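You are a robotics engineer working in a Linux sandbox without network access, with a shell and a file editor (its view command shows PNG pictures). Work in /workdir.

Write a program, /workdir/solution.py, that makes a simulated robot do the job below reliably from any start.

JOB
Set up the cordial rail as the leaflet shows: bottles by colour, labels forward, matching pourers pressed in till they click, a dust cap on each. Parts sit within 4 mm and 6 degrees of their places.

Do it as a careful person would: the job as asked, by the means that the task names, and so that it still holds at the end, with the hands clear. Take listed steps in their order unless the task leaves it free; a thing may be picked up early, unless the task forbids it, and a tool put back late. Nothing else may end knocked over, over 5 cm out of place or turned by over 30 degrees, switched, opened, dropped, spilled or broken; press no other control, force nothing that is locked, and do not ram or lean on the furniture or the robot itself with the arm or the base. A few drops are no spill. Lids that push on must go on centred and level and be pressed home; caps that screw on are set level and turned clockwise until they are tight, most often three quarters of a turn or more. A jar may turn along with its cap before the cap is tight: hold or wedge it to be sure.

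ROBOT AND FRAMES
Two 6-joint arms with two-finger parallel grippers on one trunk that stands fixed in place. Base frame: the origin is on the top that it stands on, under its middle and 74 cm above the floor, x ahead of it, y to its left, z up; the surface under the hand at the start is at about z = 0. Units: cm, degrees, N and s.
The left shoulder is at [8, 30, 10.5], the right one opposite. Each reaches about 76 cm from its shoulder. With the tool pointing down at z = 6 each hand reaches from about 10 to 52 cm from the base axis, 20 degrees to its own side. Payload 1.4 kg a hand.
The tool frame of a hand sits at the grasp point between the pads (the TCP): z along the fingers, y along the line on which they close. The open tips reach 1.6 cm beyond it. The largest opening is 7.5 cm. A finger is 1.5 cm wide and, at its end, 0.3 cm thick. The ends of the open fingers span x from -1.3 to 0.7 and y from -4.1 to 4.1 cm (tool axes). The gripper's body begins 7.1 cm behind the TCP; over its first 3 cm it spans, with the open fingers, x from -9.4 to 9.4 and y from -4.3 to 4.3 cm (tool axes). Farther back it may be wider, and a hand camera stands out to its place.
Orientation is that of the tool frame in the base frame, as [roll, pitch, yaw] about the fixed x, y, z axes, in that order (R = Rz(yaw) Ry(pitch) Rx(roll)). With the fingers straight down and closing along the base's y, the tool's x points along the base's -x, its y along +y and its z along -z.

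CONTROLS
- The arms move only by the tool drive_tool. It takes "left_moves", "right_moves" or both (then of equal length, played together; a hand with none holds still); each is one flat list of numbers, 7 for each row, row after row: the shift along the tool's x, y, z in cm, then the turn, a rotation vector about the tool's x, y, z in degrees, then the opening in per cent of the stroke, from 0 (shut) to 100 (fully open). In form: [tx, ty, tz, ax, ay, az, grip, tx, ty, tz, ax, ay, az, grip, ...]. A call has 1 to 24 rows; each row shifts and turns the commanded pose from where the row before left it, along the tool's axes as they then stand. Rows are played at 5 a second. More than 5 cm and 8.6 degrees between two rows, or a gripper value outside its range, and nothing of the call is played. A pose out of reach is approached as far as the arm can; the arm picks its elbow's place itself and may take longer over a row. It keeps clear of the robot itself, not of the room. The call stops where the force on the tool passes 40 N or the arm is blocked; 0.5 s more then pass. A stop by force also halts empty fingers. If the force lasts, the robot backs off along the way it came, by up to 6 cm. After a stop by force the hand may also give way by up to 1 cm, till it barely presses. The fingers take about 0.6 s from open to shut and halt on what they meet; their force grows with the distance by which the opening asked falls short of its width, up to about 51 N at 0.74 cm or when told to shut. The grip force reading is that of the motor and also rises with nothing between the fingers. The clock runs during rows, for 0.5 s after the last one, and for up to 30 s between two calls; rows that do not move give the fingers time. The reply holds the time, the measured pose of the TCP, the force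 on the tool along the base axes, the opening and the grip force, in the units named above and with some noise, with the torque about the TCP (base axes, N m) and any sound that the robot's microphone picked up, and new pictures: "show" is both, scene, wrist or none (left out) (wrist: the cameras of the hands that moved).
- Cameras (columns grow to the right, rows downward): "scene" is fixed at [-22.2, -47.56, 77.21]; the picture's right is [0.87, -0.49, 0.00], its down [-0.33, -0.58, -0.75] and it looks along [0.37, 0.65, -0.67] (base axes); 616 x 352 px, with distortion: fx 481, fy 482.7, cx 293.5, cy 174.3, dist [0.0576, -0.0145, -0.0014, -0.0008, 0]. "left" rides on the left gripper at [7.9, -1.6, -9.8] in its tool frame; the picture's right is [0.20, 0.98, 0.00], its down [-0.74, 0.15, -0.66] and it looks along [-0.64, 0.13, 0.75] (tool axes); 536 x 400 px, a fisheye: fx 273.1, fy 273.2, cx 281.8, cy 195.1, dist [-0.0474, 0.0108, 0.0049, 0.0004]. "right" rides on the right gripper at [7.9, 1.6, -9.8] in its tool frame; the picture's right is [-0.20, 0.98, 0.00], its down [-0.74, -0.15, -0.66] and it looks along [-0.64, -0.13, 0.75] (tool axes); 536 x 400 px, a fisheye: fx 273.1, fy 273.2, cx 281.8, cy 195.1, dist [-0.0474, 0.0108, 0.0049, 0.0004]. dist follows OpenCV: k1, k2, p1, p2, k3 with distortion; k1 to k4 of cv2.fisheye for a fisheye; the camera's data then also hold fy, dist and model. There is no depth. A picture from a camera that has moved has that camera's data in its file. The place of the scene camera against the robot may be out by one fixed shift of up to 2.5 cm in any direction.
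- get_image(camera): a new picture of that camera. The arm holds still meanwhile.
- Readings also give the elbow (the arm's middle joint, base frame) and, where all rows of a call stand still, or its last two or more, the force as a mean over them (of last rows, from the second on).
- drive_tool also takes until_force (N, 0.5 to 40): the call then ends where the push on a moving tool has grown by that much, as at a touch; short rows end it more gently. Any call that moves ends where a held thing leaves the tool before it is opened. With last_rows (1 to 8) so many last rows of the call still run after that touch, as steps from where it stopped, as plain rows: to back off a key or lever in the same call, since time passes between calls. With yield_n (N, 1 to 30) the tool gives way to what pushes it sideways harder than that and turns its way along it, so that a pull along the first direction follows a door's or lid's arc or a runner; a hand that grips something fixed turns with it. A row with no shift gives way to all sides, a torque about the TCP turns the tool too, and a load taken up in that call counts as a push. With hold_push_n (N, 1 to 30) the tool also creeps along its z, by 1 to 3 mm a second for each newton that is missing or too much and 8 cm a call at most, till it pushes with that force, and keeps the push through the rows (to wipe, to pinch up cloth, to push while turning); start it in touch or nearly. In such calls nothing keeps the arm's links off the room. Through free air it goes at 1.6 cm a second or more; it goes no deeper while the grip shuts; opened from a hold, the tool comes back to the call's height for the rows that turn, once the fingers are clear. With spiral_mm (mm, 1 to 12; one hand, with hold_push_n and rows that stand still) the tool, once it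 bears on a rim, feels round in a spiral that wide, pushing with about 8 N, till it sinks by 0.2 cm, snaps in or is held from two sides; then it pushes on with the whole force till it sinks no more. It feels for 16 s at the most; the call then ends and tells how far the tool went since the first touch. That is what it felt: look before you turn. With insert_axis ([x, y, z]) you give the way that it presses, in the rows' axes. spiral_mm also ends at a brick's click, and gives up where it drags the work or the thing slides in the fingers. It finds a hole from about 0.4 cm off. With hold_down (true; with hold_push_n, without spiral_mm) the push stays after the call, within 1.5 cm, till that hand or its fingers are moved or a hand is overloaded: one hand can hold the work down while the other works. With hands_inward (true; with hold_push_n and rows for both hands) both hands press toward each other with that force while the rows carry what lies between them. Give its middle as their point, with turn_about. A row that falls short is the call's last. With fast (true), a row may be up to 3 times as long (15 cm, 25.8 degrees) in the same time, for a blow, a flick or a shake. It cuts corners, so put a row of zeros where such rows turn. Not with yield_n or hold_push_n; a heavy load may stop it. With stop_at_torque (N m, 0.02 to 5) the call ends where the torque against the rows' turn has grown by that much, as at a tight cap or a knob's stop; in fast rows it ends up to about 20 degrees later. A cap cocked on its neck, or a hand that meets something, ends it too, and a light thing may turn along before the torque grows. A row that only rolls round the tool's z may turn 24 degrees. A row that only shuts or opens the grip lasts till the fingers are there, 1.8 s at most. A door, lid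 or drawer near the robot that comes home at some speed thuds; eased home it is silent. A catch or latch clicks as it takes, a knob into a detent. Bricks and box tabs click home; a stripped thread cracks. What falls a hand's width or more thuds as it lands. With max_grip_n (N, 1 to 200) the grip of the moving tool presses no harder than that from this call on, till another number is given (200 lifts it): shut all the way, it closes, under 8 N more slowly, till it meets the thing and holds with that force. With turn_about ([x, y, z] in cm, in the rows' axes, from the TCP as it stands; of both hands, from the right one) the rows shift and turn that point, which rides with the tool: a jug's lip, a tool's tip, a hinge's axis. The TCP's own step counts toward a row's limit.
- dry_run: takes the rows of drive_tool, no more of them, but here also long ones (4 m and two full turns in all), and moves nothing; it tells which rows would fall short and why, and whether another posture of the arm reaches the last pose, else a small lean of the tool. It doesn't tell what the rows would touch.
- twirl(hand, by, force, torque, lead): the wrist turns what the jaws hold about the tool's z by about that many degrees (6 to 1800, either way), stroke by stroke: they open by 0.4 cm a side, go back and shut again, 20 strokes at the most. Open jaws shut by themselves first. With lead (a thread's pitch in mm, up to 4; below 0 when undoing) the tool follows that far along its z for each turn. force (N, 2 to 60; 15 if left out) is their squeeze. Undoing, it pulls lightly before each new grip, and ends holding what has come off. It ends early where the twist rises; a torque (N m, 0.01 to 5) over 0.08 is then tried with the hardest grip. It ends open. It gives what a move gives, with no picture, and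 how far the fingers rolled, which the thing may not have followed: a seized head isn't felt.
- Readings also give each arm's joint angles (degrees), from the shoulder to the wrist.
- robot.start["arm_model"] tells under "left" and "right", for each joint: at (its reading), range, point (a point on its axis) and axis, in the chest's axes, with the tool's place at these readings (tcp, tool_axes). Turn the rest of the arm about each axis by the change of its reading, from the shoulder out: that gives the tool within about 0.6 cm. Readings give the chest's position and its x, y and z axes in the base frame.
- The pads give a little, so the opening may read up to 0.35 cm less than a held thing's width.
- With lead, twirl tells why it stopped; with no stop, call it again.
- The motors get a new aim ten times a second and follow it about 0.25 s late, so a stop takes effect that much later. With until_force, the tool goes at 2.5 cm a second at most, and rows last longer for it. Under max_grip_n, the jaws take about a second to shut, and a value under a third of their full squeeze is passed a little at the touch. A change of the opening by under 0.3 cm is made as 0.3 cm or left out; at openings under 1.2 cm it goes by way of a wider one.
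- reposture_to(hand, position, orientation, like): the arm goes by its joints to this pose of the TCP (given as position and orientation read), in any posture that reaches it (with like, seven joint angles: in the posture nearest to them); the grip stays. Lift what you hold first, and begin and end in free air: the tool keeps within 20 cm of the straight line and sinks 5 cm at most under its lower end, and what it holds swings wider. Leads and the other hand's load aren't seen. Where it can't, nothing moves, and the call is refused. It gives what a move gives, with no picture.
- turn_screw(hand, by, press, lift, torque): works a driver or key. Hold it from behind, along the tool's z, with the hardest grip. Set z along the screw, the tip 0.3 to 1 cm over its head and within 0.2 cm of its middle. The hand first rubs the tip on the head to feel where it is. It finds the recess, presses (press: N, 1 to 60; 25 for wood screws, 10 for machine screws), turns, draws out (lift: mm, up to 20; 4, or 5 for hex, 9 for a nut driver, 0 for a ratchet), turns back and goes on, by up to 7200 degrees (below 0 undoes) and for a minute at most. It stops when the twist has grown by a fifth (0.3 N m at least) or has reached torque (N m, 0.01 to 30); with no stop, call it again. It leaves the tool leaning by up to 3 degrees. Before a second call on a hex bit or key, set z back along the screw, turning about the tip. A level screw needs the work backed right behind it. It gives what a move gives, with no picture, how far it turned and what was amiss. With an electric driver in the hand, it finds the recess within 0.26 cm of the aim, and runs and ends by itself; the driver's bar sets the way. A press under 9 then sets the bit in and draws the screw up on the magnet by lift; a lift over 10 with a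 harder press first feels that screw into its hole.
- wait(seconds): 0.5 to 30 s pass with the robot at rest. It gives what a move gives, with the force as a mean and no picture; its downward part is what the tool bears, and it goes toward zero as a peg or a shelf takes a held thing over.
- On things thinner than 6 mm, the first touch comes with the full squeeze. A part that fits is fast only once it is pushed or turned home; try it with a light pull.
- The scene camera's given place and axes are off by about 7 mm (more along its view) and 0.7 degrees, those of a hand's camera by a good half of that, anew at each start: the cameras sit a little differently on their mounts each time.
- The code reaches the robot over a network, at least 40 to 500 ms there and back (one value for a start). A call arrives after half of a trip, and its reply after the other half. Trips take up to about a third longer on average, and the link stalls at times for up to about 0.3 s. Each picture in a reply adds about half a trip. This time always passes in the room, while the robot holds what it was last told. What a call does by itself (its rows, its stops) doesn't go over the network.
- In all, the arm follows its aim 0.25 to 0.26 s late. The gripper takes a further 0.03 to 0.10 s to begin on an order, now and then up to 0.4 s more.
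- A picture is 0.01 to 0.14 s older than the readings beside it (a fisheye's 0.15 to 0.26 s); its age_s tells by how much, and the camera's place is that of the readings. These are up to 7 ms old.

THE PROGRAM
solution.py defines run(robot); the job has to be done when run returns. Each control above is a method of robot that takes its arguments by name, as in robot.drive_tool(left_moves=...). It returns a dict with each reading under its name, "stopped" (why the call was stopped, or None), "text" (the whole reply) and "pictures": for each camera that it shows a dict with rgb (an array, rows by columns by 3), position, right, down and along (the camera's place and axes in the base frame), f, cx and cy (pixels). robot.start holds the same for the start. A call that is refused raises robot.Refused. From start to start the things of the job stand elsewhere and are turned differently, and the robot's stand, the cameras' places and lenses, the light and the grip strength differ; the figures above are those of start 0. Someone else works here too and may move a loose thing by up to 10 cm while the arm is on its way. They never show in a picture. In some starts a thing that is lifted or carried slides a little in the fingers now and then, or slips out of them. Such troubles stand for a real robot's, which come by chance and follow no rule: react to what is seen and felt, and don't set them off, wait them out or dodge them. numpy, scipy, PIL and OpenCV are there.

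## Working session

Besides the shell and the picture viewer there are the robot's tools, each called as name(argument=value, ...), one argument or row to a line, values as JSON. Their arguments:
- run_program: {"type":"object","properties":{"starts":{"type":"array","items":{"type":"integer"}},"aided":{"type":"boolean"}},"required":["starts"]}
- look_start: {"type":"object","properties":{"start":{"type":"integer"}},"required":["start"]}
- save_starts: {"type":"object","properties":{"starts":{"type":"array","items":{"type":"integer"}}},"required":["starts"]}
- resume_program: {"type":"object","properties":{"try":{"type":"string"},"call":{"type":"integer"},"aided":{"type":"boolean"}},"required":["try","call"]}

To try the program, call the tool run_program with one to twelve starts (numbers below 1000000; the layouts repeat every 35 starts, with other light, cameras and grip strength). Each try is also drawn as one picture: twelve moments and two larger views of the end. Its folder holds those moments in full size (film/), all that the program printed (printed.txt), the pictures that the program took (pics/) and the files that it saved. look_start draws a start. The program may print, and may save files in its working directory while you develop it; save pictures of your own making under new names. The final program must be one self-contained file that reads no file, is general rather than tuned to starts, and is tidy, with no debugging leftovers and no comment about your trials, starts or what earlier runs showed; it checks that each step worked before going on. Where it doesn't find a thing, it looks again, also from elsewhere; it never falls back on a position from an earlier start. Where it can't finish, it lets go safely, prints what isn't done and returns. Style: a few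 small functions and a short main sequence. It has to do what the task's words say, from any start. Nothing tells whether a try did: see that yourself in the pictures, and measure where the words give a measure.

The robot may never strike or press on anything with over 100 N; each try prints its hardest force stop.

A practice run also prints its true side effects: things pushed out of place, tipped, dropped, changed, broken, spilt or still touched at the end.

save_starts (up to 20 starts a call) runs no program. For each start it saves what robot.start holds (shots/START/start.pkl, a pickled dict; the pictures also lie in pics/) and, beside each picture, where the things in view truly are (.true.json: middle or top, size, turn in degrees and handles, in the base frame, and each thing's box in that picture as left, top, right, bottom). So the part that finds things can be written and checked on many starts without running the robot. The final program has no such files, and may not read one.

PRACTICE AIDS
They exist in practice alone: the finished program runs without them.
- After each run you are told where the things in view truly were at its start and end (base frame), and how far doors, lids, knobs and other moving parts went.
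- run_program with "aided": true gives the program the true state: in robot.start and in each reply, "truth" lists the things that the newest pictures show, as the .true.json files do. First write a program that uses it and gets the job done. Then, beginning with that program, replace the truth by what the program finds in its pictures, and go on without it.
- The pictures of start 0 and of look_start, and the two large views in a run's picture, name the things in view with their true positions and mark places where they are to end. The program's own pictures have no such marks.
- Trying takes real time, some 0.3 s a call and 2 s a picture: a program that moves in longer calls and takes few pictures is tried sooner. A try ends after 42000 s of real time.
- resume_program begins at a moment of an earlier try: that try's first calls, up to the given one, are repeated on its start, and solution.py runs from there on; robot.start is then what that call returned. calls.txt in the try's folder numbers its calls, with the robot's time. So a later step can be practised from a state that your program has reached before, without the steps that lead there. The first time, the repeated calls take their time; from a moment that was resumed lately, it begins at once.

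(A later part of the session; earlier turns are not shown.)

```bash
cd /workdir && cat p/d_see.py p/e_find.py
```

```text
# ---------------------------------------------------------------- shapes, colours and outlines

COLOURS = ("red", "yellow", "green", "purple")
HUES = (6, -84, -154, 68)
PAINT, DARK, WOOD, METAL, LIGHT, CORDIAL = 0, 4, 5, 6, 7, 8
CONTRASTS = np.array([255] * 7 + [60] + [22] * 4)

# Along a thing's z, from its lower end: cylinders (start, end, radius) that fill it, and profiles (z, radius) of one tint.
BULK = {"bottle": ((0, 10.8, 2.6), (10.8, 12.6, 2.1), (12.6, 16.5, 1.4)),
        "pourer": ((0, 2, 0.88), (2, 3, 1.45), (3, 7.6, 0.5)),
        "cap": ((0, 5.2, 0.9),)}
LOOKS = {"bottle": ((PAINT, ((13.85, 1.36), (15.35, 1.36))), (CORDIAL, ((0.8, 0), (0.8, 2.22), (10.3, 2.22), (10.8, 2.05), (10.8, 0)))),
         "pourer": ((PAINT, ((2, 0), (2, 1.45), (3, 1.45), (3, 0))), (DARK, ((0, 0), (0, 0.72), (0.4, 0.83), (2.3, 0.83)))),
         "cap": ((DARK, ((0, 0), (0, 0.9), (4.9, 0.9), (5.2, 0.6), (5.2, 0))),)}
LABEL_RADIUS, LABEL_HALF, LABEL_HEIGHTS = 2.63, 69.5, np.linspace(4, 7.8, 12)
BOXES = {"rail": [(shift(z=1.75), (3.2, 15.95, 1.75)), (shift(z=0.25), (3.2, 18.2, 0.25)), (shift(48), (10, 150, 150))],
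         "holder": [(shift(5.25, 0, 1.5), (5.75, 6, 1.5)), (shift(), (11, 6, 0.3))]
         + [(shift(x, y), (0.35, 0.35, 1.7)) for x, y in product((-3.4, -8.5), (-3, 3))],
         "leaflet": [(turn(Y, 31) @ shift(2, 0, 15.5), (2.3, 21.7, 16)), (shift(15, 0, 8), (6, 21.7, 8))]}
POCKETS, POCKET_HALF, POCKET_FLOOR, RAIL_HEIGHT = (12.6, 4.2, -4.2, -12.6), 2.8, 0.5, 3.5
TAGS = shift(-3.15, np.array(POCKETS), 1.9) @ turn(Y, -90)
PLUG_HEIGHT, CAP_HEIGHT = 14.5, 3.2
HOLES, BLOCK_HEIGHT, PLATE_HEIGHT = tuple(product((2.5, 8.0), (-3, 3))), 3.0, 0.8


@dataclass(eq=False)
class Thing:
    kind: str
    pose: np.ndarray
    colour: int = DARK
    tags: tuple = ()        # the colours of a rail's pockets
    since: int = 0          # the first picture that shows it where it is now
    moves: int = 0
    tries: int = 0
    unsure: bool = False
    place: "Place" = None   # the seat that it was put in
    clicked: bool = False
    done: bool = False

    @property
    def name(self):
        return self.kind if self.colour == DARK else f"{COLOURS[self.colour]} {self.kind}"

    @property
    def length(self):
        return BULK[self.kind][-1][1] if self.kind in BULK else 6.0

    @property
    def middle(self):
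        return apply(self.pose, self.length / 2 * UP)[0]

    @property
    def base(self):
        """The bottle that it sits on, or else itself."""
        return self.place.seat.base if self.place and self.kind != "bottle" else self

    @property
    def upright(self):
        return self.pose[Z, Z] > 0.9

    def balls(self):
        return np.array([(0, 0, z, radius) for low, high, radius in BULK[self.kind]
                         for z in np.linspace(max(low, 0.7 * radius), max(high - 0.7 * radius, low), int((high - low) / radius) + 1)])

    def solids(self):
        if self.kind in BOXES:
            return [Solid(self.pose @ pose, half) for pose, half in BOXES[self.kind]]
        return [Solid(self.pose @ shift(z=(low + high) / 2), (0, 0, (high - low) / 2), radius)
                for low, high, radius in BULK[self.kind]]


def ramp(values, zero, one):
    return np.clip((values - zero) / (one - zero), 0, 1)


def ring(radius, z=0.0, angles=np.arange(7.5, 360, 15)):
    return np.stack(np.broadcast_arrays(radius * np.cos(np.radians(angles)), radius * np.sin(np.radians(angles)), z), -1)


def table_colour(views):
    """The colour of the bare table in front of the robot, as one camera sees it."""
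    points = np.stack(grid(np.arange(5.0, 35), np.arange(-25.0, 25), [0.0]), -1)
    seen = np.vstack([sample(view.rgb, view.pixels(points))[sample(view.open, view.pixels(points)) > 0] for view in views]) + 8
    unclipped = seen[seen.max(1) <= max(255, np.percentile(seen.max(1), 50))]
    return np.float32(np.median(unclipped / unclipped[:, 1:2], 0) * np.median(seen[:, 1]))


@lru_cache(maxsize=12)
def tints(view):
    """For each pixel, from 0 to 255: how much it is like each paint, dark, wood, metal, light and each cordial."""
    light = np.log((cv2.GaussianBlur(np.float32(view.rgb), (0, 0), 0.6) + 8) / view.arm.table_colour)
    warm, blue = light[..., 0] - light[..., 1], light[..., 2] - light[..., 1]
    strength, hue, brightest = np.hypot(warm, blue), angle_of(blue, warm), light.max(-1)
    dark, pale = ramp(brightest, -0.6, -0.95), ramp(strength, 0.42, 0.3)
    maps = [ramp(strength, 0.22, 0.42) * ramp(np.abs(wrap(hue - own)), 26, 16) for own in HUES]
    maps += [dark * pale, ramp(-blue, 0.02, 0.08) * pale * (1 - dark), ramp(blue, 0.05, 0.11) * pale * (1 - dark), view.rgb[..., 2] / 255]
    maps += [ramp(strength * np.cos(np.radians(hue - own)) - 0.25 * brightest, -0.5, 1.6) for own in HUES]
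    return np.dstack([np.uint8(255 * one) for one in maps])


def evidence(views, points, solids=()):
    """The tints at points in space, from 0 to 1, as a mean over the pictures; near and steep views count most."""
    total, weights = 0.0, 1e-7
    for view in views:
        pixels, sight = view.pixels(points), view.eye - points
        weight = view.sees(points, solids, pixels) * (np.abs(unit(sight)[..., Z]) + 0.3) ** 2 / (sight ** 2).sum(-1)
        total, weights = total + sample(tints(view), pixels) * np.float32(weight[..., None]), weights + weight
    return total / weights[..., None] / 255


def lathe_outline(profile, eye):
    """Points round what an eye sees of a turned surface, and directions that keep it on the left."""
    facing, angles, profile = angle_of(eye[Y], eye[X]), np.arange(-172.5, 180, 15), np.array(profile, float)
    rises, flares = np.diff(profile, axis=0).T
    grazing = (profile[:-1, 1] + flares * (eye[Z] - profile[:-1, 0]) / (rises + 1e-9)) / norm(eye[:2])
    halves = np.r_[0, np.degrees(np.arccos(grazing.clip(-1, 1))), 0]
    points, ways = [], []
    for (z, radius), below, above in zip(profile, halves, halves[1:]):
        rim = angles[((np.abs(angles) < below) != (np.abs(angles) < above)) & (radius > 0)] + facing
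        points.append(ring(radius, z, rim))
        ways.append(ring(np.sign(above - below), 0, rim + 90))
    for (low, high, half), side in product(zip(profile, profile[1:], halves[1:]), (-1, 1)):
        start, end = (ring(radius, z, facing + side * half) for z, radius in (low, high))
        count = min(14, round(norm(end - start) / 0.3)) * (0 < half < 180)
        points.append(np.linspace(start, end, 2 * count + 1)[1::2])
        ways.append(np.tile(side * unit(end - start), (count, 1)))
    return np.vstack(points), np.vstack(ways)


def frame_outline(pose, half_x, half_y):
    """Points round a rectangle, and directions that keep it on the left."""
    sides = turn(Z, np.arange(0, 360, 90))
    points = np.vstack(apply(sides, [(1, y, 0) for y in np.linspace(-0.7, 0.7, 5)])) * (half_x, half_y, 0)
    return apply(pose, points), np.repeat((pose @ sides)[:, :3, Y], 5, 0)


def rail_outline(rail):
    parts = [(*frame_outline(pose, 0.8, 2), colour) for pose, colour in zip(TAGS, rail.tags)]
    for y, (half, side) in product(POCKETS, ((POCKET_HALF, -1), (POCKET_HALF + 0.33, 1))):
        points, ways = frame_outline(shift(0, y, RAIL_HEIGHT), half, half)
        parts.append((points, side * ways, LIGHT))
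    return parts


def outline(thing, eye):
    """Points on the edges of a thing in its own frame, the edges' directions and the tint on their left."""
    eye = apply(inv(thing.pose), eye)[0]
    parts = [(*lathe_outline(profile, eye), tint if tint == DARK else tint + thing.colour) for tint, profile in LOOKS.get(thing.kind, ())]
    if thing.kind == "rail":
        parts = rail_outline(thing)
    elif thing.kind == "holder":
        parts = [(ring(0.97, BLOCK_HEIGHT) + (x, y, 0), np.cross(ring(1), UP), LIGHT) for x, y in HOLES]
    elif thing.kind == "bottle":
        parts += [(ring(LABEL_RADIUS, LABEL_HEIGHTS, side * LABEL_HALF), np.tile(side * UP, (len(LABEL_HEIGHTS), 1)), LIGHT)
                  for side in (-1, 1) if abs(wrap(angle_of(eye[Y], eye[X]) - side * LABEL_HALF)) < 50]
    points, ways, tint = zip(*parts)
    points, ways, tint = np.vstack(points), np.vstack(ways), np.repeat(tint, [len(part) for part in points])
    under_collar = (thing.kind == "pourer") & rod(2.15 * UP, 2.85 * UP, 1.35).hides(points, eye)
    under_label = (tint >= CORDIAL) & (np.abs(angle_of(points[:, Y], points[:, X])) < LABEL_HALF + 38) & (np.abs(points[:, Z] - 5.7) < 3.8)
    shown = ~under_collar & ~under_label
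    return points[shown], ways[shown], tint[shown]


def find_label(bottle, views, solids, trust):
    """The angle from a bottle's x to the middle of its label: the side where a coloured stripe tops pale paper."""
    angles, votes = np.arange(0, 360, 3), 0
    points = apply(bottle.pose, ring(LABEL_RADIUS, np.r_[9.2, 8.9, 8.6, 5.9:7.8:0.3][:, None], angles))
    for view in views:
        sight, pixels = view.eye - points[0], view.pixels(points)
        square = ramp((unit(sight @ bottle.pose[:3, :3]) * ring(1, 0, angles)).sum(-1), 0.2, 0.6)
        square *= ramp((unit(sight @ bottle.pose[:3, :2]) * ring(1, 0, angles)[:, :2]).sum(-1), 0.4, 0.7)
        coloured, pale = sample(tints(view), pixels)[..., CORDIAL + bottle.colour], np.log(sample(view.rgb, pixels).min(-1) + 8)
        striped = np.minimum(ramp(coloured[:3].max(0) - np.percentile(coloured[3:], 25, 0), 15, 55),
                             ramp(np.percentile(pale[3:], 70, 0) - pale[:3].min(0), 0.1, 0.55)) - 0.5
        votes = votes + striped * square * view.sees(points[[0, 5]], solids).all(0) / (sight ** 2).sum(-1)
    off = np.abs(wrap(angles[:, None] - angles))
    scores = (ramp(off, LABEL_HALF + 4, LABEL_HALF - 4) - off / 3000) @ votes
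    return angles[(scores - trust * off[0] * np.abs(votes).max()).argmax()]


def edges(thing, view, solids, reach):
    """Seeks a thing's edges within a reach in cm: its points, their normals, the pixels found and how many were in sight."""
    points, ways, tint = outline(thing, view.eye)
    places = apply(thing.pose, points)
    pixels = view.pixels(places)
    along = unit(view.pixels(apply(thing.pose, points + 0.01 * ways)) - pixels)
    normals = along @ [[0, 1], [-1, 0]]
    span = np.ceil(np.clip(reach * view.arm.lens["f"] / norm(places.mean(0) - view.eye), 2, 25))
    steps = np.arange(-span - 2, span + 2.1, 0.5)
    lines = pixels[:, None] + steps[:, None] * normals[:, None] + np.multiply.outer((-1, 0, 1), along[:, None])
    visible = view.sees(places, solids, pixels) & (sample(view.open, pixels + 2 * normals) > 0)
    own = sample(tints(view), lines).mean(0)[np.arange(len(points)), :, tint] / CONTRASTS[tint, None]
    rgb, steps, drop = sample(view.rgb, lines).mean(0), steps[4:-4], (own[:, :-8] - own[:, 8:]).clip(0, 1)
    change = norm(rgb[:, 3:-5] - rgb[:, 5:-3], axis=-1)
    score = (change == cv2.dilate(change, np.ones((1, 3)))) * drop * change / (change + 8)
    best = (score * (1 - 0.5 * np.abs(steps) / span)).argmax(1)
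    peak = change ** 4 * (np.abs(np.arange(len(steps)) - best[:, None]) <= 2) + 1e-9
    offset = peak @ steps / peak.sum(1)
    found = visible & (score[np.arange(len(best)), best] > 0.22) & (np.abs(steps[best]) < span)
    return points[found], normals[found], (pixels + offset[:, None] * normals)[found], visible.sum()


def fit(thing, views, spread, solids=(), frame=None, reaches=(0.8, 0.4, 0.2, 0.12)):
    """Moves a thing onto its edges in the pictures, the last of which counts as exact; tells what share of them each bears out.

    The spread is how far it may well shift and turn along the axes of a frame, by default the world's at its middle.
    """
    frame = shift(*thing.middle) if frame is None else frame
    start, values = inv(frame) @ thing.pose, np.zeros(6 + 2 * len(views))
    slack = np.array([pointing(view.eye, frame[:3, 3] - view.eye)[:3, :2] * (0.015 if view.exact or view is views[-1] else 0.22)
                      for view in views])

    def as_seen(values):
        thing.pose = frame @ nudge(values[:6] * spread) @ start
        return shift(*(slack @ values[6:].reshape(-1, 2, 1))[..., 0].T) @ thing.pose

    def misses(values):
        return [((view.pixels(apply(pose, points)) - pixels) * normals).sum(1)
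                for view, pose, (points, normals, pixels, _) in zip(views, as_seen(values), found)]

    def residuals(values):
        miss = np.concatenate(misses(values)) / (0.4 + 4 * reach)
        return np.r_[1.5 * miss / (1 + miss ** 2) ** 0.35, values]

    for reach in reaches:
        found = [edges(replace(thing, pose=pose), view, solids, reach) for view, pose in zip(views, as_seen(values))]
        values = least_squares(residuals, values, max_nfev=8, ftol=1e-3).x
        hits = [np.exp(-miss ** 2 / 2).sum() for miss in misses(values)]
    return np.add(hits, 2) / [visible + 4 for *_, visible in found]


def locate(thing, views, spread, solids, frame=None, trust=0.04):
    """As fit, but a bottle's label is sought all round it, with some trust in where it was."""
    if thing.kind == "bottle":
        rough = replace(thing)
        fit(rough, views, spread, solids, frame, (0.8, 0.4))
        thing.pose = thing.pose @ turn(Z, find_label(rough, views, solids, trust))
    return fit(thing, views, spread, solids, frame)


def aligned(view, thing, solids):
    """A copy of a picture, shifted so that it shows a thing exactly where that is taken to be."""
    seen, view = replace(thing), copy(view)
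    fit(seen, [view], (0.3, 0.3, 0.05, 0.01, 0.01, 0.01), solids, pointing(thing.middle, view.eye - thing.middle))
    view.pose = thing.pose @ inv(seen.pose) @ view.pose
    view.eye, view.exact = view.pose[:3, 3], True
    return view


# ---------------------------------------------------------------- finding things

CELL, TABLE_HALF = 0.4, (42, 59)
FLAT, LYING = np.array([1.5, 1.5, 0.15, 0.01, 0.01, 5]), np.array([1.5, 1.5, 0.2, 4, 4, 15])


class Plan:
    """What the pictures show on level planes over a part of the table."""

    def __init__(self, views, middle=(32.0, 0.0), reach=(60, 88)):
        self.views, self.layers = views, {}
        self.cells = np.stack(np.meshgrid(*(np.arange(m - r, m + r, CELL) for m, r in zip(middle, reach)), [0.0], indexing="ij"), -1)[:, :, 0]

    def layer(self, z):
        if z not in self.layers:
            self.layers[z] = evidence(self.views, self.cells + z * UP).astype(np.float32)
        return self.layers[z]

    def match(self, pattern, yaw):
        """How well a pattern suits each cell; it lists weights, tints and sets of points at one height."""
        score = 0
        for weight, tint, points in pattern:
            cells = np.round(apply(turn(Z, yaw), points)[:, :2] / CELL).astype(int)
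            size = np.abs(cells).max()
            kernel = np.zeros((2 * size + 1,) * 2, np.float32)
            np.add.at(kernel, tuple(cells.T + size), weight / len(cells))
            score = score + cv2.filter2D(self.layer(points[0][Z])[..., tint], -1, kernel)
        return score

    def places(self, pattern, count, yaws=(0,)):
        """The poses on the table that suit a pattern best."""
        scores = np.array([self.match(pattern, yaw) for yaw in yaws])
        best = scores.max(0)
        peaks = np.argwhere((best == cv2.dilate(best, np.ones((7, 7)))) & (best > 0.08))
        peaks = sorted(map(tuple, peaks), key=lambda cell: -best[cell])[:count]
        return [shift(*self.cells[cell]) @ turn(Z, yaws[scores[(slice(None), *cell)].argmax()]) for cell in peaks]


def patch(xs, ys, z):
    return np.stack(grid(xs, ys, [z]), -1)


def nearest_views(views, point, solids=(), count=5):
    """The pictures that show a point from nearest, the nearest last."""
    showing = [view for view in views if view.sees(point, solids)]
    return sorted(showing, key=lambda view: -norm(view.eye - point))[-count:]


def best_fitting(kind, poses, views, spread):
    rated = []
    for thing in (Thing(kind, pose) for pose in poses):
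        if near := nearest_views(views, thing.pose[:3, 3], count=7):
            rated.append((fit(thing, near, spread, frame=thing.pose).mean(), thing))
    if not rated:
        raise Setback(f"the {kind} was not found")
    return max(rated, key=lambda pair: pair[0])[1]


def find_rail(plan):
    """The rail, with its x pointing away from the robot."""
    along = np.arange(-15.5, 16, 0.5)
    pattern = [(1, METAL, patch(np.arange(-2.5, 3, 0.5), along, 3.5)), (-0.7, METAL, patch((-5, -4.2, 4.2, 5), along, 3.5)),
               (-0.3, METAL, patch(np.arange(-3, 3.1, 0.5), (-20, -19, 19, 20), 3.5))]
    pose = plan.places(pattern, 1, np.arange(-90, 90, 2))[0]
    rail = best_fitting("rail", pose @ shift(y=np.arange(-3, 3.1, 1)), plan.views, FLAT)
    shown = evidence(plan.views, apply(rail.pose @ TAGS, patch((-0.5, 0, 0.5), (-1, 0, 1), 0))).mean(1)
    rail.tags = max(permutations(range(len(COLOURS))), key=lambda order: shown[range(len(TAGS)), order].sum())
    return rail


def find_holder(plan):
    """The holder, with its x pointing from the plate to the block."""
    holes, around = (np.vstack([ring(radius, 3.0) + (x, y, 0) for x, y in HOLES]) for radius in (0.5, 2.2))
    pattern = [(-1.5, LIGHT, holes), (1.5, LIGHT, around), (0.3, WOOD, around),
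               (0.3, WOOD, patch(np.arange(-10.0, -2), np.arange(-5.0, 6), 0.9)), (-0.6, WOOD, patch(np.arange(-11.0, 12), (-8, 8), 0.9))]
    return best_fitting("holder", plan.places(pattern, 1, np.arange(0, 360, 4)), plan.views, FLAT)


def spots(views, pairs):
    """The points in space where matching sight lines meet."""
    first, second = (np.array([view.pose for view in views])[pairs[:, k].astype(int)] for k in (0, 1))
    a, b = np.einsum("nij,nj->ni", first[:, :3, :3], pairs[:, 2:5]), np.einsum("nij,nj->ni", second[:, :3, :3], pairs[:, 5:])
    apart, normal = second[:, :3, 3] - first[:, :3, 3], np.cross(a, b)
    depth = (np.cross(apart, b) * normal).sum(1) / ((normal ** 2).sum(1) + 1e-9)
    sure = (depth > 5) & (norm(normal, axis=1) > 0.15) & (np.abs((apart * unit(normal)).sum(1)) < 0.2)
    return (first[:, :3, 3] + depth[:, None] * a)[sure]


def find_leaflet(rail, points):
    """The middle of the leaflet's front edge: its print lies on a plane that leans back, somewhere behind the rail."""
    points = points[(points[:, Z] > 1) & (points[:, Z] < 27) & (norm(apply(inv(rail.pose), points)[:, :2] - (22, 0), axis=1) < 40)]
    back, yaw = grid(np.arange(6, 30, 0.4), np.arange(-24, 25))
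    poses = rail.pose @ shift(back) @ turn(Z, yaw)
    local = apply(inv(poses), points[::len(points) // 600 + 1])
    on_face = np.abs(local[..., X] - 0.6 * local[..., Z]) < 0.7
    best = on_face.sum(1).argmax()
    return Thing("leaflet", poses[best] @ shift(y=np.percentile(local[best, on_face[best], Y], (1, 99)).mean()))


def robot_solids():
    mast = [rod((0, 0, 0), (0, 0, 5), 4.8), rod((0, 0, 0), (0, 0, 13), 3.8), rod((0.5, 0, 11), (-15.8, 0, 56), 3)]
    return mast + [solid for x, y, _ in BASES.values()
                   for solid in (Solid(shift(x, y, 0.3), (3.8, 10.2, 0.6)), rod((x, y, 0), (x, y, 14), 4.5))]


def likeness(thing, views, solids):
    """How well the pictures show a thing's tints just inside its outline and not just outside: 1 at best."""
    scores = []
    for view in views:
        points, ways, tint = outline(thing, view.eye)
        places = apply(thing.pose, points)
        outward = unit(np.cross(ways @ thing.pose[:3, :3].T, view.eye - places))
        inside, outside = (sample(tints(view), view.pixels(places + step * outward))[np.arange(len(tint)), tint % CORDIAL] / 255 for step in (-0.35, 0.4))
        scores.append((inside * (1 - outside))[view.sees(places, solids) & (tint != LIGHT)])
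    scores = np.concatenate(scores)
    return scores.sum() / (len(scores) + 15)


def guesses(plan, kind, colour):
    """Poses in which a thing of this kind may be resting."""
    def blob(z, inner, outer, weight=1.0):
        return [(weight, colour, ring(inner, z)), (-weight, colour, ring(outer, z))]

    def rod_at(z, xs, half, tint):
        return [(1, tint, patch(xs, (-half / 2, 0, half / 2), z)), (-1, tint, patch(xs, (-half - 0.8, half + 0.8), z))]

    if kind == "bottle":
        lying = blob(2.6, 0.5, 2.8) + rod_at(2.6, (-13.5, -13, -12.5, -5.2, -4.7, -4.2), 2.6, colour)
        return (plan.places(blob(3.5, 1, 4) + blob(9.5, 1, 4) + blob(14.4, 0.6, 3), 4)
                + [pose @ shift(-14.6, 0, 2.6) @ turn(Y, 90) for pose in plan.places(lying, 4, np.arange(0, 360, 5))])
    if kind == "pourer":
        lying = blob(1.5, 0.4, 2.4, 2) + rod_at(1.5, (-2, -1.6, -1.2), 0.8, DARK)
        return ([pose @ shift(z=1.0) for pose in plan.places(blob(3.5, 0.9, 2.4), 2)]
                + [pose @ turn(Z, yaw) @ shift(-2.5, 0, 1.45) @ turn(Y, 90)
                   for pose in plan.places(lying, 3, np.arange(0, 360, 10)) for yaw in (-25, 0, 25, 90, 155, 180, 205, 270)])
    lying = rod_at(0.9, np.arange(-2.0, 2.1, 0.4), 0.9, DARK) + [(-0.4, DARK, patch((-3.6, 3.6), (0,), 0.9))]
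    return (plan.places(blob(1.5, 0.3, 1.8) + blob(3.0, 0.3, 1.8) + blob(4.7, 0.3, 1.8), 12)
            + [pose @ shift(-2.6, 0, 0.9) @ turn(Y, 90) for pose in plan.places(lying, 8, np.arange(0, 180, 10))])


def rested(thing, fixtures):
    """The thing, raised onto the holder if it is over it."""
    x, y, _ = apply(inv(fixtures["holder"].pose), thing.middle)[0]
    if abs(x) < 11 and abs(y) < 6 and not (thing.kind == "pourer" and thing.upright):
        thing.pose = shift(z=BLOCK_HEIGHT if x > -0.5 else PLATE_HEIGHT) @ thing.pose
    return thing


def on_table(rail, point, margin=0.0):
    return (np.abs(apply(inv(rail.pose), point)[0, :2]) + margin < TABLE_HALF).all()


def overlaps(thing, solids):
    axis = apply(thing.pose, np.outer(np.linspace(0.3, 0.8, 4) * thing.length, UP))
    return any(np.sort(solid.distance(axis))[1] < (0.4 if thing.kind == "cap" else 0) for solid in solids)


def find_things(plan, kind, colour, count, fixtures, solids, hints=()):
    """Up to so many things of a kind and colour that stand clear of the known solids, the surest first."""
    rated = []
    for thing in [rested(Thing(kind, pose, colour), fixtures) for pose in guesses(plan, kind, colour)] + list(hints):
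        views = nearest_views(plan.views, thing.middle, solids, 6)
        if views and on_table(fixtures["rail"], thing.middle):
            shares = locate(thing, views, FLAT if thing.upright else LYING, solids, trust=0.005)
            rated.append((likeness(thing, views, solids) * (0.5 + shares.mean()), thing))
    found = []
    for score, thing in sorted(rated, key=lambda pair: -pair[0]):
        if score > 0.2 and not overlaps(thing, solids + [solid for other in found for solid in other.solids()]):
            found.append(thing)
    return found[:count]


def find_open_end(cap, views, solids):
    """Turns a lying cap end for end if its chamfered top suits the pictures from square across it better that way."""
    both = cap.pose, cap.pose @ shift(z=cap.length) @ turn(X, 180)
    weights = [ramp(abs(unit(view.eye - cap.middle) @ cap.pose[:3, Z]), 0.45, 0.25) + 0.01 for view in views]
    shares = [[fit(replace(cap, pose=pose), [view], LYING, solids)[0] for view in views] for pose in both]
    note("ends", cap, views[-1], np.subtract(*shares), np.array(weights))
    cap.pose = both[np.argmax(np.dot(shares, weights))]


def gone(thing, view, solids):
    """Whether a picture has a clear sight of where a thing's colour should be, and does not show it there."""
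    heights = [z for z, _ in LOOKS[thing.kind][0][1]]
    points = apply(thing.pose, np.mean(heights) * UP) + np.array(list(product((-0.9, 0, 0.9), repeat=3)))
    return (norm(thing.middle - view.eye) < 40 and view.sees(points + 0.1 * UP, solids).all()
            and sample(tints(view), view.pixels(points))[:, thing.colour].max() < 50)
```

```bash
cd /workdir && cat p/f_move.py p/g_choose.py
```

```text
# ---------------------------------------------------------------- keeping clear

PARKED = np.array([35.0, -50, 116, -6, 0, 0])
CLEAR_SIGHT = unit(np.array([0, -0.35, 1]))
# Where the robot will not let a hand come, to keep clear of its own body.
KEEP_OUT = [rod((0, 0, 0), (0, 0, 5), 5.3)] + [Solid(shift(x, y), half, radius) for x, y, _ in BASES.values()
                                               for half, radius in (((3.8, 10.2, 7.1), 1.1), ((0, 0, 15.5), 6.2))]


class Bench:
    """The arms and all that is known about the table."""

    def __init__(self, robot):
        self.arms = [Arm(robot, name, self) for name in BASES]
        self.fixtures, self.things, self.tries, self.busy = {}, [], [], self.arms[0]
        self.views, self.looks = deque(maxlen=30), 0

    def solids(self, *ignored):
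        """All that stands in the room, but for some things and what is carried."""
        carried = [arm.held for arm in self.arms]
        return robot_solids() + [solid for thing in (*self.fixtures.values(), *self.things)
                                 if thing not in ignored and thing.base not in carried for solid in thing.solids()]


def limbs(arm, joints):
    """Solids round an arm in a posture, and round what it carries."""
    frames = links(arm.base, joints)
    shoulder, elbow, wrist = (frame[:3, 3] for frame in frames[1:4])
    palm, fingers, camera = apply(frames[6], ((-CRANK, 0, -6), (-1, 0, -1.5), (10, 0, -11)))
    return ([rod(shoulder, elbow, 7.5), rod(elbow, wrist, 7), rod(wrist, palm, 8), rod(palm, fingers, 3.5), rod(palm, camera, 3.5)]
            + [solid for thing in arm.bench.things if thing.base is arm.held for solid in thing.solids()])


def unsure_zones(bench):
    return [rod(thing.middle * (1, 1, -4), thing.middle * (1, 1, 2), 9) for thing in bench.things if thing.unsure]


def obstacles(bench, *ignored):
    return KEEP_OUT + bench.solids(*ignored)


def clearance(arm, joints, solids, gap, thing=None, in_hand=None, floor=0.0):
    """For each posture, the least room between the arm, with a thing in its hand, and the solids or the table."""
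    frames, balls = links(arm.base, joints), body_balls(arm.name, gap)
    parts = [(frames[index], own) for index, own in balls.items()] + ([(frames[6] @ in_hand, thing.balls())] if thing else [])
    room = np.full(len(joints), 10.0)
    for frame, own in parts if len(joints) else ():
        middle = own[:, :3].mean(0)
        middles, span = apply(frame, middle)[:, 0], (norm(own[:, :3] - middle, axis=1) + own[:, 3]).max()
        centres = apply(frame, own[:, :3])
        room = np.minimum(room, (centres[..., Z] - own[:, 3]).min(1) - floor)
        for solid in solids:
            near = solid.distance(middles) - span < room
            if near.any():
                room[near] = np.minimum(room[near], (solid.distance(centres[near]) - own[:, 3]).min(1))
    return room


def waypoints(arm, ends, count):
    """Random postures about and above the way between two, with the hand tilted much as it is on that way."""
    noise = RANDOM.normal((0, -0.6, -0.6, 0, 0, 0), (0.8, 1, 1, 0.6, 0.3, 0.4), (count, 6)) * RANDOM.uniform(3, 40, (count, 1))
    noise[:, 3] -= noise[:, 1] + noise[:, 2]
    nodes = ends[0] + RANDOM.uniform(-0.4, 1.4, (count, 1)).clip(0, 1) * (ends[1] - ends[0]) + noise
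    return nodes.clip(LOWEST + arm.offsets + 4, HIGHEST + arm.offsets - 4)


def route(arm, goal):
    """Postures that lead to a goal with as much room as can be had, and keep a held bottle about upright."""
    ends, groups = np.array([arm.joints, goal]), (arm.bench.solids(), KEEP_OUT, unsure_zones(arm.bench), limbs(arm.other, arm.other.joints))

    def rooms(joints):
        return np.array([clearance(arm, joints, solids, arm.gap, arm.held, arm.in_hand) for solids in groups if solids])

    def margin(joints):
        free, near_ends = rooms(joints), (end_rooms[:, None] - 0.25 + 0.2 * cdist(joints * LEVERS, ends * LEVERS)).min(-1)
        allowed = arm.leeway(joints) >= min(0, arm.leeway(ends).min())
        if arm.held and arm.held.kind == "bottle":
            upright = (links(arm.base, np.vstack([ends, joints]))[-1] @ arm.in_hand)[:, Z, Z]
            allowed &= upright[2:] > upright[:2].min() - 0.08
        return np.where(allowed, np.where(free < near_ends, free, np.inf).min(0), -9)

    end_rooms = rooms(ends)
    for least in (5, 3.5, 3, 2.5, 2, 1.6, 1.3, 1.1, 1):
        nodes = waypoints(arm, ends, 600)
        path = shortest_path(np.vstack([ends, nodes[margin(nodes) > least][:90]]),
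                             lambda a, b: margin(refined((a, b), 1.0)).min() > least)
        if path is not None:
            return path
    raise Setback(f"the {arm.name} arm finds no free way")


def shortest_path(nodes, is_free):
    """The way from the first node to the second; edges are checked when it would take them, and doubted beside blocked ones."""
    apart = cdist(nodes * LEVERS, nodes * LEVERS)
    lengths, checked = apart + 4, set()
    for _ in range(200):
        before = dijkstra(lengths, indices=1, return_predecessors=True)[1]
        if before[0] < 0:
            break
        path = [0]
        while path[-1] != 1:
            path.append(before[path[-1]])
        for edge in sorted(set(zip(path, path[1:])) - checked, key=min):
            if not is_free(*nodes[list(edge)]):
                doubt = 1 + 0.15 * np.exp(-np.maximum.outer(*apart[list(edge)]) / 15)
                lengths *= doubt * doubt.T
                lengths[edge] = lengths[edge[::-1]] = 0
                break
            checked.add(edge)
        else:
            return nodes[path[1:]]
    return None


def mirrored(arm, joints):
    side = np.sign(arm.base[Y])
    return np.multiply(joints, (side, 1, 1, 1, side, side))


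def park(arm):
    if np.abs(arm.joints - mirrored(arm, PARKED)).max() > 10:
        arm.follow(route(arm, mirrored(arm, PARKED)))


def travel(arm, joints, looks=()):
    """Goes to a posture; so many cm before it, it looks whether the loose things are still where they were."""
    if not arm.other.held:
        park(arm.other)
    path = refined(np.vstack([arm.joints, route(arm, joints)]), 1.0)
    steps = norm(np.diff(links(arm.base, path)[-1][:, :3, 3], axis=0), axis=1)
    *legs, last = np.split(path, np.searchsorted(np.cumsum(steps), steps.sum() - np.array(looks)))
    for leg in filter(len, legs):
        arm.follow(leg)
        watch(look(arm))
    arm.follow(last, pace=2.5 if arm.held else 3.5)
    arm.take_command()


def back_off(arm, solids):
    """Draws a hand a little way back from where it is, by the way with the most room."""
    ways = unit(RANDOM.normal(0, 0.7, (150, 3)) - arm.tool[:3, Z])
    paths = joints_for(arm.base, shift(*np.multiply.outer(ways.T, np.arange(1, 6))) @ arm.tool)
    usable = arm.leeway(paths).min(1) > min(0, arm.leeway(arm.joints))
    room = clearance(arm, paths[usable].reshape(-1, 6), solids, arm.gap, arm.held, arm.in_hand)
    costs = np.exp(-room).reshape(-1, 5).mean(1) - 0.3 * ways[usable] @ (UP if arm.held else -arm.tool[:3, Z])
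    if usable.any():
        arm.follow(paths[usable][costs.argmin()], pace=1.0)


def look(arm):
    view = View(arm, arm.robot.get_image(camera=arm.name)["pictures"][arm.name]["rgb"])
    arm.bench.views.append(view)
    arm.bench.looks += 1
    return view


def watch(view):
    bench, other = view.arm.bench, limbs(view.arm.other, view.arm.other.joints)
    for thing in bench.things:
        if not thing.place and not thing.unsure and gone(thing, view, obstacles(bench, thing) + unsure_zones(bench) + other):
            thing.unsure, thing.since = True, view.number
            raise Setback(f"the {thing.name} is no longer where it was")


def viewpoint(arm, things, dislike):
    """The cost of the best posture for a look at some things, and that posture; dislike rates the directions to the eye."""
    axes = np.vstack([apply(thing.pose, np.outer(np.linspace(-0.5, thing.length, 4), UP)) for thing in things])
    points, mask = np.vstack(axes[:, None] + ring(2.2, 0, np.arange(0, 360, 120))), open_pixels(arm, arm.gap)
    other = limbs(arm.other, arm.other.joints if arm.other.held else mirrored(arm.other, PARKED))
    best = RANDOM.uniform(LOWEST, HIGHEST, (250, 6))
    for spread in (40, 15, 8, 4):
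        joints = np.vstack([best, RANDOM.normal(best.repeat(100, 0), spread)])
        joints = joints[arm.leeway(joints) > 4]
        cameras = links(arm.base, joints)[-1] @ arm.mount
        eyes, sights = cameras[:, :3, 3], cameras[:, :3, 3] - axes.mean(0)
        cost = (np.abs(norm(sights, axis=1) - 20) + 0.06 * norm((joints - arm.joints) * LEVERS, axis=1) + dislike(unit(sights))
                + 80 * (1 + (unit(sights) * (cameras[:, :3, :3] @ CLEAR_SIGHT)).sum(1)))
        few = cost.argsort()[:300]
        covered = sample(mask, project(arm.lens, apply(inv(cameras[few]), points))) == 0
        for solid in arm.bench.solids(*things) + other[:5]:
            covered |= solid.hides(points, eyes[few, None])
        room = clearance(arm, joints[few], obstacles(arm.bench) + unsure_zones(arm.bench) + other, arm.gap)
        cost = cost[few] + 80 * covered.mean(1) + 100 * (4 - room).clip(0)
        best = joints[few[cost.argsort()[:30]]]
    return cost.min(), best[0]


def look_at(bench, things, earlier):
    """A free hand's picture of things, across the earlier ones or else across a lying thing; a label's edge is to show."""
    def dislike(sights):
        cost = 60 * (sights[:, Z] - (0.38 if things[0].middle[Z] > 7 else 0.75)) ** 2
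        if things[0].kind == "bottle":
            x, y, _ = (sights @ things[0].pose[:3, :3]).T
            cost += np.abs(np.abs(angle_of(y, x)) - 52) / 3
        if not things[0].upright and not earlier:
            cost += 150 * (sights @ things[0].pose[:3, Z]) ** 2
        return cost + sum(30 * (unit(sights[:, :2]) @ unit((view.eye - things[0].middle)[:2])) ** 2 for view in earlier[-1:])

    options = [(*viewpoint(arm, things, dislike), arm) for arm in bench.arms if not arm.held]
    cost, joints, arm = min(options, key=lambda option: option[0])
    if cost > 250:
        raise Setback(f"the {things[0].name} cannot be looked at")
    travel(arm, joints)
    return look(arm)


# ---------------------------------------------------------------- choosing a grasp

SPINS = np.arange(0, 360, 10)


@dataclass
class Grip:
    """How a thing is held: a height on its axis meets a point (x, z) of the pads."""
    height: float
    pad: tuple
    width: float
    opening: float
    leans: tuple = range(-130, 131, 10)  # of the tool off the thing's axis, about its own y or x
    about: int = Y
    force: float = 40.0
    cost: float = 0.0
    for_seat: bool = True
    skew: float = 0.0                    # of the open fingers about the tool's z; they turn the thing as they shut
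    aside: float = 0.0                   # of the open fingers along the tool's y; they centre the thing as they shut
    brush: float = 0.0                   # how much nearer than usual they may come to other things

    def holds(self):
        """Poses of the tool in the thing's frame, by their lean and their spin about its axis."""
        leans = turn(self.about, 180 - np.array(self.leans))[:, None] @ turn(Z, self.skew)
        return turn(Z, SPINS) @ shift(z=self.height) @ leans @ shift(-self.pad[0], self.aside, -self.pad[1])


GRIPS = {"bottle": (Grip(8.8, (-0.3, 0.5), 5.2, 7.0, (*range(-130, -29, 10), *range(30, 131, 10))),
                    Grip(15.3, (-0.3, 0.6), 2.65, 4.6, cost=2.5)),
         "pourer": (Grip(4.3, (-0.15, 0.8), 0.9, 2.6, range(-50, 101, 10)),
                    Grip(4.3, (-0.15, 0.8), 0.9, 1.8, range(-50, 101, 10), cost=1.5),
                    Grip(6.0, (-0.15, 0.9), 0.7, 1.7, range(-100, 121, 10), cost=3),
                    Grip(2.5, (-0.2, 0.8), 2.9, 4.5, for_seat=False),
                    Grip(1.0, (-0.15, 0.8), 1.7, 3.2, range(-220, -89, 10), cost=1, for_seat=False)),
         "cap": (Grip(3.7, (-0.15, 1.05), 1.7, 3.6, force=4),
                 Grip(4.2, (-0.15, 1.05), 1.7, 2.7, force=4, cost=1.5),
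                 Grip(1.3, (-0.15, 1.05), 1.7, 3.0, force=4, cost=1.5, for_seat=False),
                 Grip(2.6, (-0.1, 1.2), 5.2, 6.6, (-90, 90), about=X, force=4, cost=2, for_seat=False))}
PRESS_GRIPS = {"pourer": Grip(4.2, (-0.15, 0.8), 0.9, 2.6, range(-50, 101, 10)),
               "cap": Grip(3.2, (-0.2, 0.6), 1.7, 3.6, force=22)}
# How far above its seat a thing starts to bind, and how hard it is pressed home.
BINDS, PRESS_FORCES = {"bottle": 0.0, "pourer": 0.3, "cap": 1.0}, {"pourer": 33, "cap": 27}
LIFTS = {"bottle": shift(z=4.6), "pourer": shift(z=4.0), "cap": shift(z=5.8)}
BACK, BOTTLE_WEIGHT = shift(z=-5), 3.4


@dataclass
class Place:
    """Where a thing goes: in or on a seat whose rim it meets so far above, or else on the table."""
    offset: np.ndarray = field(compare=False)
    seat: Thing = None
    entry: float = field(default=0.0, compare=False)
    colour: int = DARK
    cost: float = 0.0

    @property
    def pose(self):
        return level(self.seat.pose @ self.offset) if self.seat else self.offset


@dataclass
class Move:
    cost: float
    arm: Arm
    thing: Thing
    grip: Grip
    hold: np.ndarray
    place: Place = None


def awkwardness(arm, thing, grip, tools, solids):
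    """How bad each pose of the tool is for taking a thing up or setting it down; infinite if it can't be done."""
    lifts = grip not in PRESS_GRIPS.values()
    there, back, above = (joints_for(arm.base, stage) for stage in (tools, tools @ BACK, LIFTS[thing.kind] @ tools if lifts else tools))
    leeway = np.min([arm.leeway(joints) for joints in (there, back, above)], 0)
    room = np.where((leeway > 0) & (np.abs(tools[..., Z, Y]) < 0.52) & (np.abs(there - back).max(-1) < 40), 9.0, -9)
    way_in = [(there + part * (back - there), grip.opening, 0.3 * part) for part in (0, 1, 0.3, 0.6)]
    for joints, gap, spare in way_in + lifts * [(above, grip.width, 0.3)]:
        free = room > 0.15
        room[free] = np.minimum(room[free], clearance(arm, joints[free], solids, gap, floor=grip.brush - 0.6) + grip.brush - spare)
    cost = (1 + room / 2) / room ** 2 + (30 + 5 * leeway) / leeway ** 2
    cost += 4 * tools[..., Z, Y] ** 2 + (there[..., 4] / 70) ** 2 + (there[..., 5] / 150) ** 2
    for mishap in arm.mishaps:
        cost += 2.5 * np.exp(-(((tools - mishap) / (0.6, 0.6, 0.6, 10)) ** 2).sum((-1, -2)))
    return np.where(room > 0.15, cost, np.inf)


def hold_costs(bench, thing, pose, solids, seated=False, grips=None):
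    """The cost of holding a thing at a pose, by arm, by grip and lean, and by spin."""
    def costs(arm, grip):
        tools, leans = pose @ grip.holds(), np.array(grip.leans)[:, None]
        cost = awkwardness(arm, thing, grip, tools, solids) + ((np.abs(leans) - 30) / 80) ** 2 + grip.cost / 2
        if thing.kind == "bottle":
            cost += ((np.abs(leans) - 30) / 46) ** 2 + (grip.height - 8.8) * norm(pose[:2, Z]) ** 2
        if seated:
            cost += np.where(grip.for_seat & (0 <= leans) & (leans <= 110), strain(arm, thing, tools).clip(0, 10) / 5, np.inf)
        return cost

    return np.array([np.vstack([costs(arm, grip) for grip in grips or GRIPS[thing.kind]]) for arm in bench.arms])


def label_costs(thing, spins):
    """The cost of setting a thing down turned away from where its label belongs."""
    return (thing.kind == "bottle") * (wrap(spins) != 0) * (3 + np.abs(wrap(spins)) / 40) * (1 + thing.moves)


def spare_places(bench, thing, slacks=(0,)):
    """Free places on the table: a pourer lies there, a cap or a fallen bottle may; with slack, raised and aslant."""
    radius, solids = max(part[2] for part in BULK[thing.kind]), obstacles(bench, thing)
    may_lie = {"bottle": 0.5 * (not thing.upright), "pourer": 1, "cap": 0.5}[thing.kind]
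    for x, y, yaw, slant, chance in RANDOM.uniform((8, -1, 0, -1, 0), (55, 1, 360, 1, 1), (1500, 5)):
        point, slack = np.array([x, 35 * (y + y ** 3), 1]), RANDOM.choice(slacks)
        if on_table(bench.fixtures["rail"], point, 8) and (room := min(solid.distance(point) for solid in solids)) > 6.5:
            pose, cost = shift(*point[:2], slack) @ turn(Z, yaw), 8 * slack + 2 * abs(y) + 20 / room
            lying = turn(Y, 90 + 65 * slant * min(slack, 1)) @ shift(z=-thing.length / 2)
            if chance > may_lie:
                yield Place(pose, cost=cost)
            elif room > thing.length / 2 + 2:
                yield Place(pose @ shift(z=radius + abs(lying[Z, 3])) @ lying, cost=cost + 15 * (thing.kind == "bottle"))


def cheapest(bench, thing, grips, costs, place=None):
    arm, row, spin = np.unravel_index(np.argmin(costs), np.shape(costs))
    grip, holds = [(grip, holds) for grip in grips for holds in grip.holds()][row]
    return Move(np.min(costs), bench.arms[arm], thing, grip, holds[spin], place)


def makeshifts(thing):
    """Further grips for a light thing that is hard to get at, cheapest first: off centre, askew, brushing past things."""
    for cost, skew, brush in ((2, 0, 0), (7, 20, 0), (9, 0, 0.3), (13, 40, 0), (20, 0, 0.7), (25, 20, 0.7)):
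        if thing.kind != "bottle" and not (skew and thing.upright):
            yield cost, [replace(grip, cost=grip.cost + 2 * cost, opening=grip.opening + skew / 45, brush=brush, skew=side * skew,
                                 aside=0 if skew else side * min(0.6, (grip.opening - grip.width) / 2 - 0.15))
                         for grip, side in product(GRIPS[thing.kind], (-1, 1))]


def plan_take(bench, thing, solids):
    best = cheapest(bench, thing, GRIPS[thing.kind], hold_costs(bench, thing, thing.pose, solids))
    for cost, grips in makeshifts(thing):
        if best.cost > cost + 5:
            makeshift = cheapest(bench, thing, grips, hold_costs(bench, thing, thing.pose, solids, grips=grips))
            best = min(best, makeshift, key=lambda move: move.cost)
    return best


def plan_move(bench, thing, place, detours=False):
    """The next move of a thing: to its place, or to a spare one where it can be taken anew."""
    solids = obstacles(bench, thing)
    take, give = hold_costs(bench, thing, thing.pose, solids), hold_costs(bench, thing, place.pose, solids, seated=True)
    label_unseen = (thing.kind == "bottle") * (np.abs(np.abs(wrap(SPINS + 180)) - LABEL_HALF) > 45)
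    onward = label_unseen + (give[..., None, :] + label_costs(thing, SPINS - SPINS[:, None])).min(-1)
    best = cheapest(bench, thing, GRIPS[thing.kind], take + onward, place)
    if not detours:
        return best
    for count, spare in enumerate(spare_places(bench, thing) if best.cost > take.min() + give.min() + 5 else ()):
        if count > (30 if best.cost < 25 else 90):
            break
        rest = hold_costs(bench, thing, spare.pose, solids)
        detour = cheapest(bench, thing, GRIPS[thing.kind], take + rest + (rest + onward).min() + 4 + 3 * thing.moves, spare)
        best = min(best, detour, key=lambda move: move.cost)
    anyhow = plan_take(bench, thing, solids)
    return best if best.cost <= anyhow.cost + give.min() + 15 * (1 + thing.moves) else anyhow


def plan_clearing(bench, thing):
    """The move that takes away a loose thing which leaves no good hold on this one, if there is such a thing."""
    hemmed_in = plan_take(bench, thing, obstacles(bench, thing)).cost
    for other in bench.things if hemmed_in > 8 else ():
        if not other.place:
            move = plan_take(bench, other, obstacles(bench, other))
            if move.cost + plan_take(bench, thing, obstacles(bench, thing, other)).cost + 4 < hemmed_in:
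                return move
    return None


def boxed_in(bench, places):
    """A pourer or cap that would be hard to get at once bottles stand in these places, if there is one."""
    small = [thing for thing in bench.things if thing.kind != "bottle" and not thing.place]
    solids = obstacles(bench, *(thing for thing in bench.things if not thing.place))
    later = solids + [solid for place in places for kind, z in (("bottle", 0), ("pourer", PLUG_HEIGHT))
                      for solid in Thing(kind, place.pose @ shift(z=z)).solids()]
    for thing in small:
        if thing.tries < 3 and plan_take(bench, thing, later).cost >= max(8, plan_take(bench, thing, solids).cost + 4):
            return thing
    return None


def crowding(bench, kind, places):
    """How hard each of the places would be to get at with the others filled."""
    def cost(one):
        others = [solid for other in stand_ins if other is not one for solid in other.solids()]
        return -2 * np.log(np.exp(-hold_costs(bench, one, one.pose, solids + others, seated=True) / 2).sum() + 1e-6)

    solids = obstacles(bench, *(thing for thing in bench.things if thing.place in places))
    stand_ins = [Thing(kind, place.pose) for place in places]
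    return [cost(one) for one in stand_ins]


def strain(arm, thing, tools):
    """How hard it is on the soft joints to press a thing home with the tool at each pose; at 10 they near their limit."""
    joints = joints_for(arm.base, tools)
    bend = np.nan_to_num(spring(joints - arm.offsets, -PRESS_FORCES.get(thing.kind, 0)))
    return ((bend / 10) ** 4).sum(-1) + (2 - arm.leeway(joints + bend)).clip(0) * 3


def plan_press(bench, thing):
    grip = PRESS_GRIPS[thing.kind]
    tools, blind = level(thing.pose) @ grip.holds(), np.array(grip.leans)[:, None] < 0
    costs = [awkwardness(arm, thing, grip, tools, obstacles(bench, thing)) + strain(arm, thing, tools) + 9 * blind for arm in bench.arms]
    return cheapest(bench, thing, [grip], costs)
```

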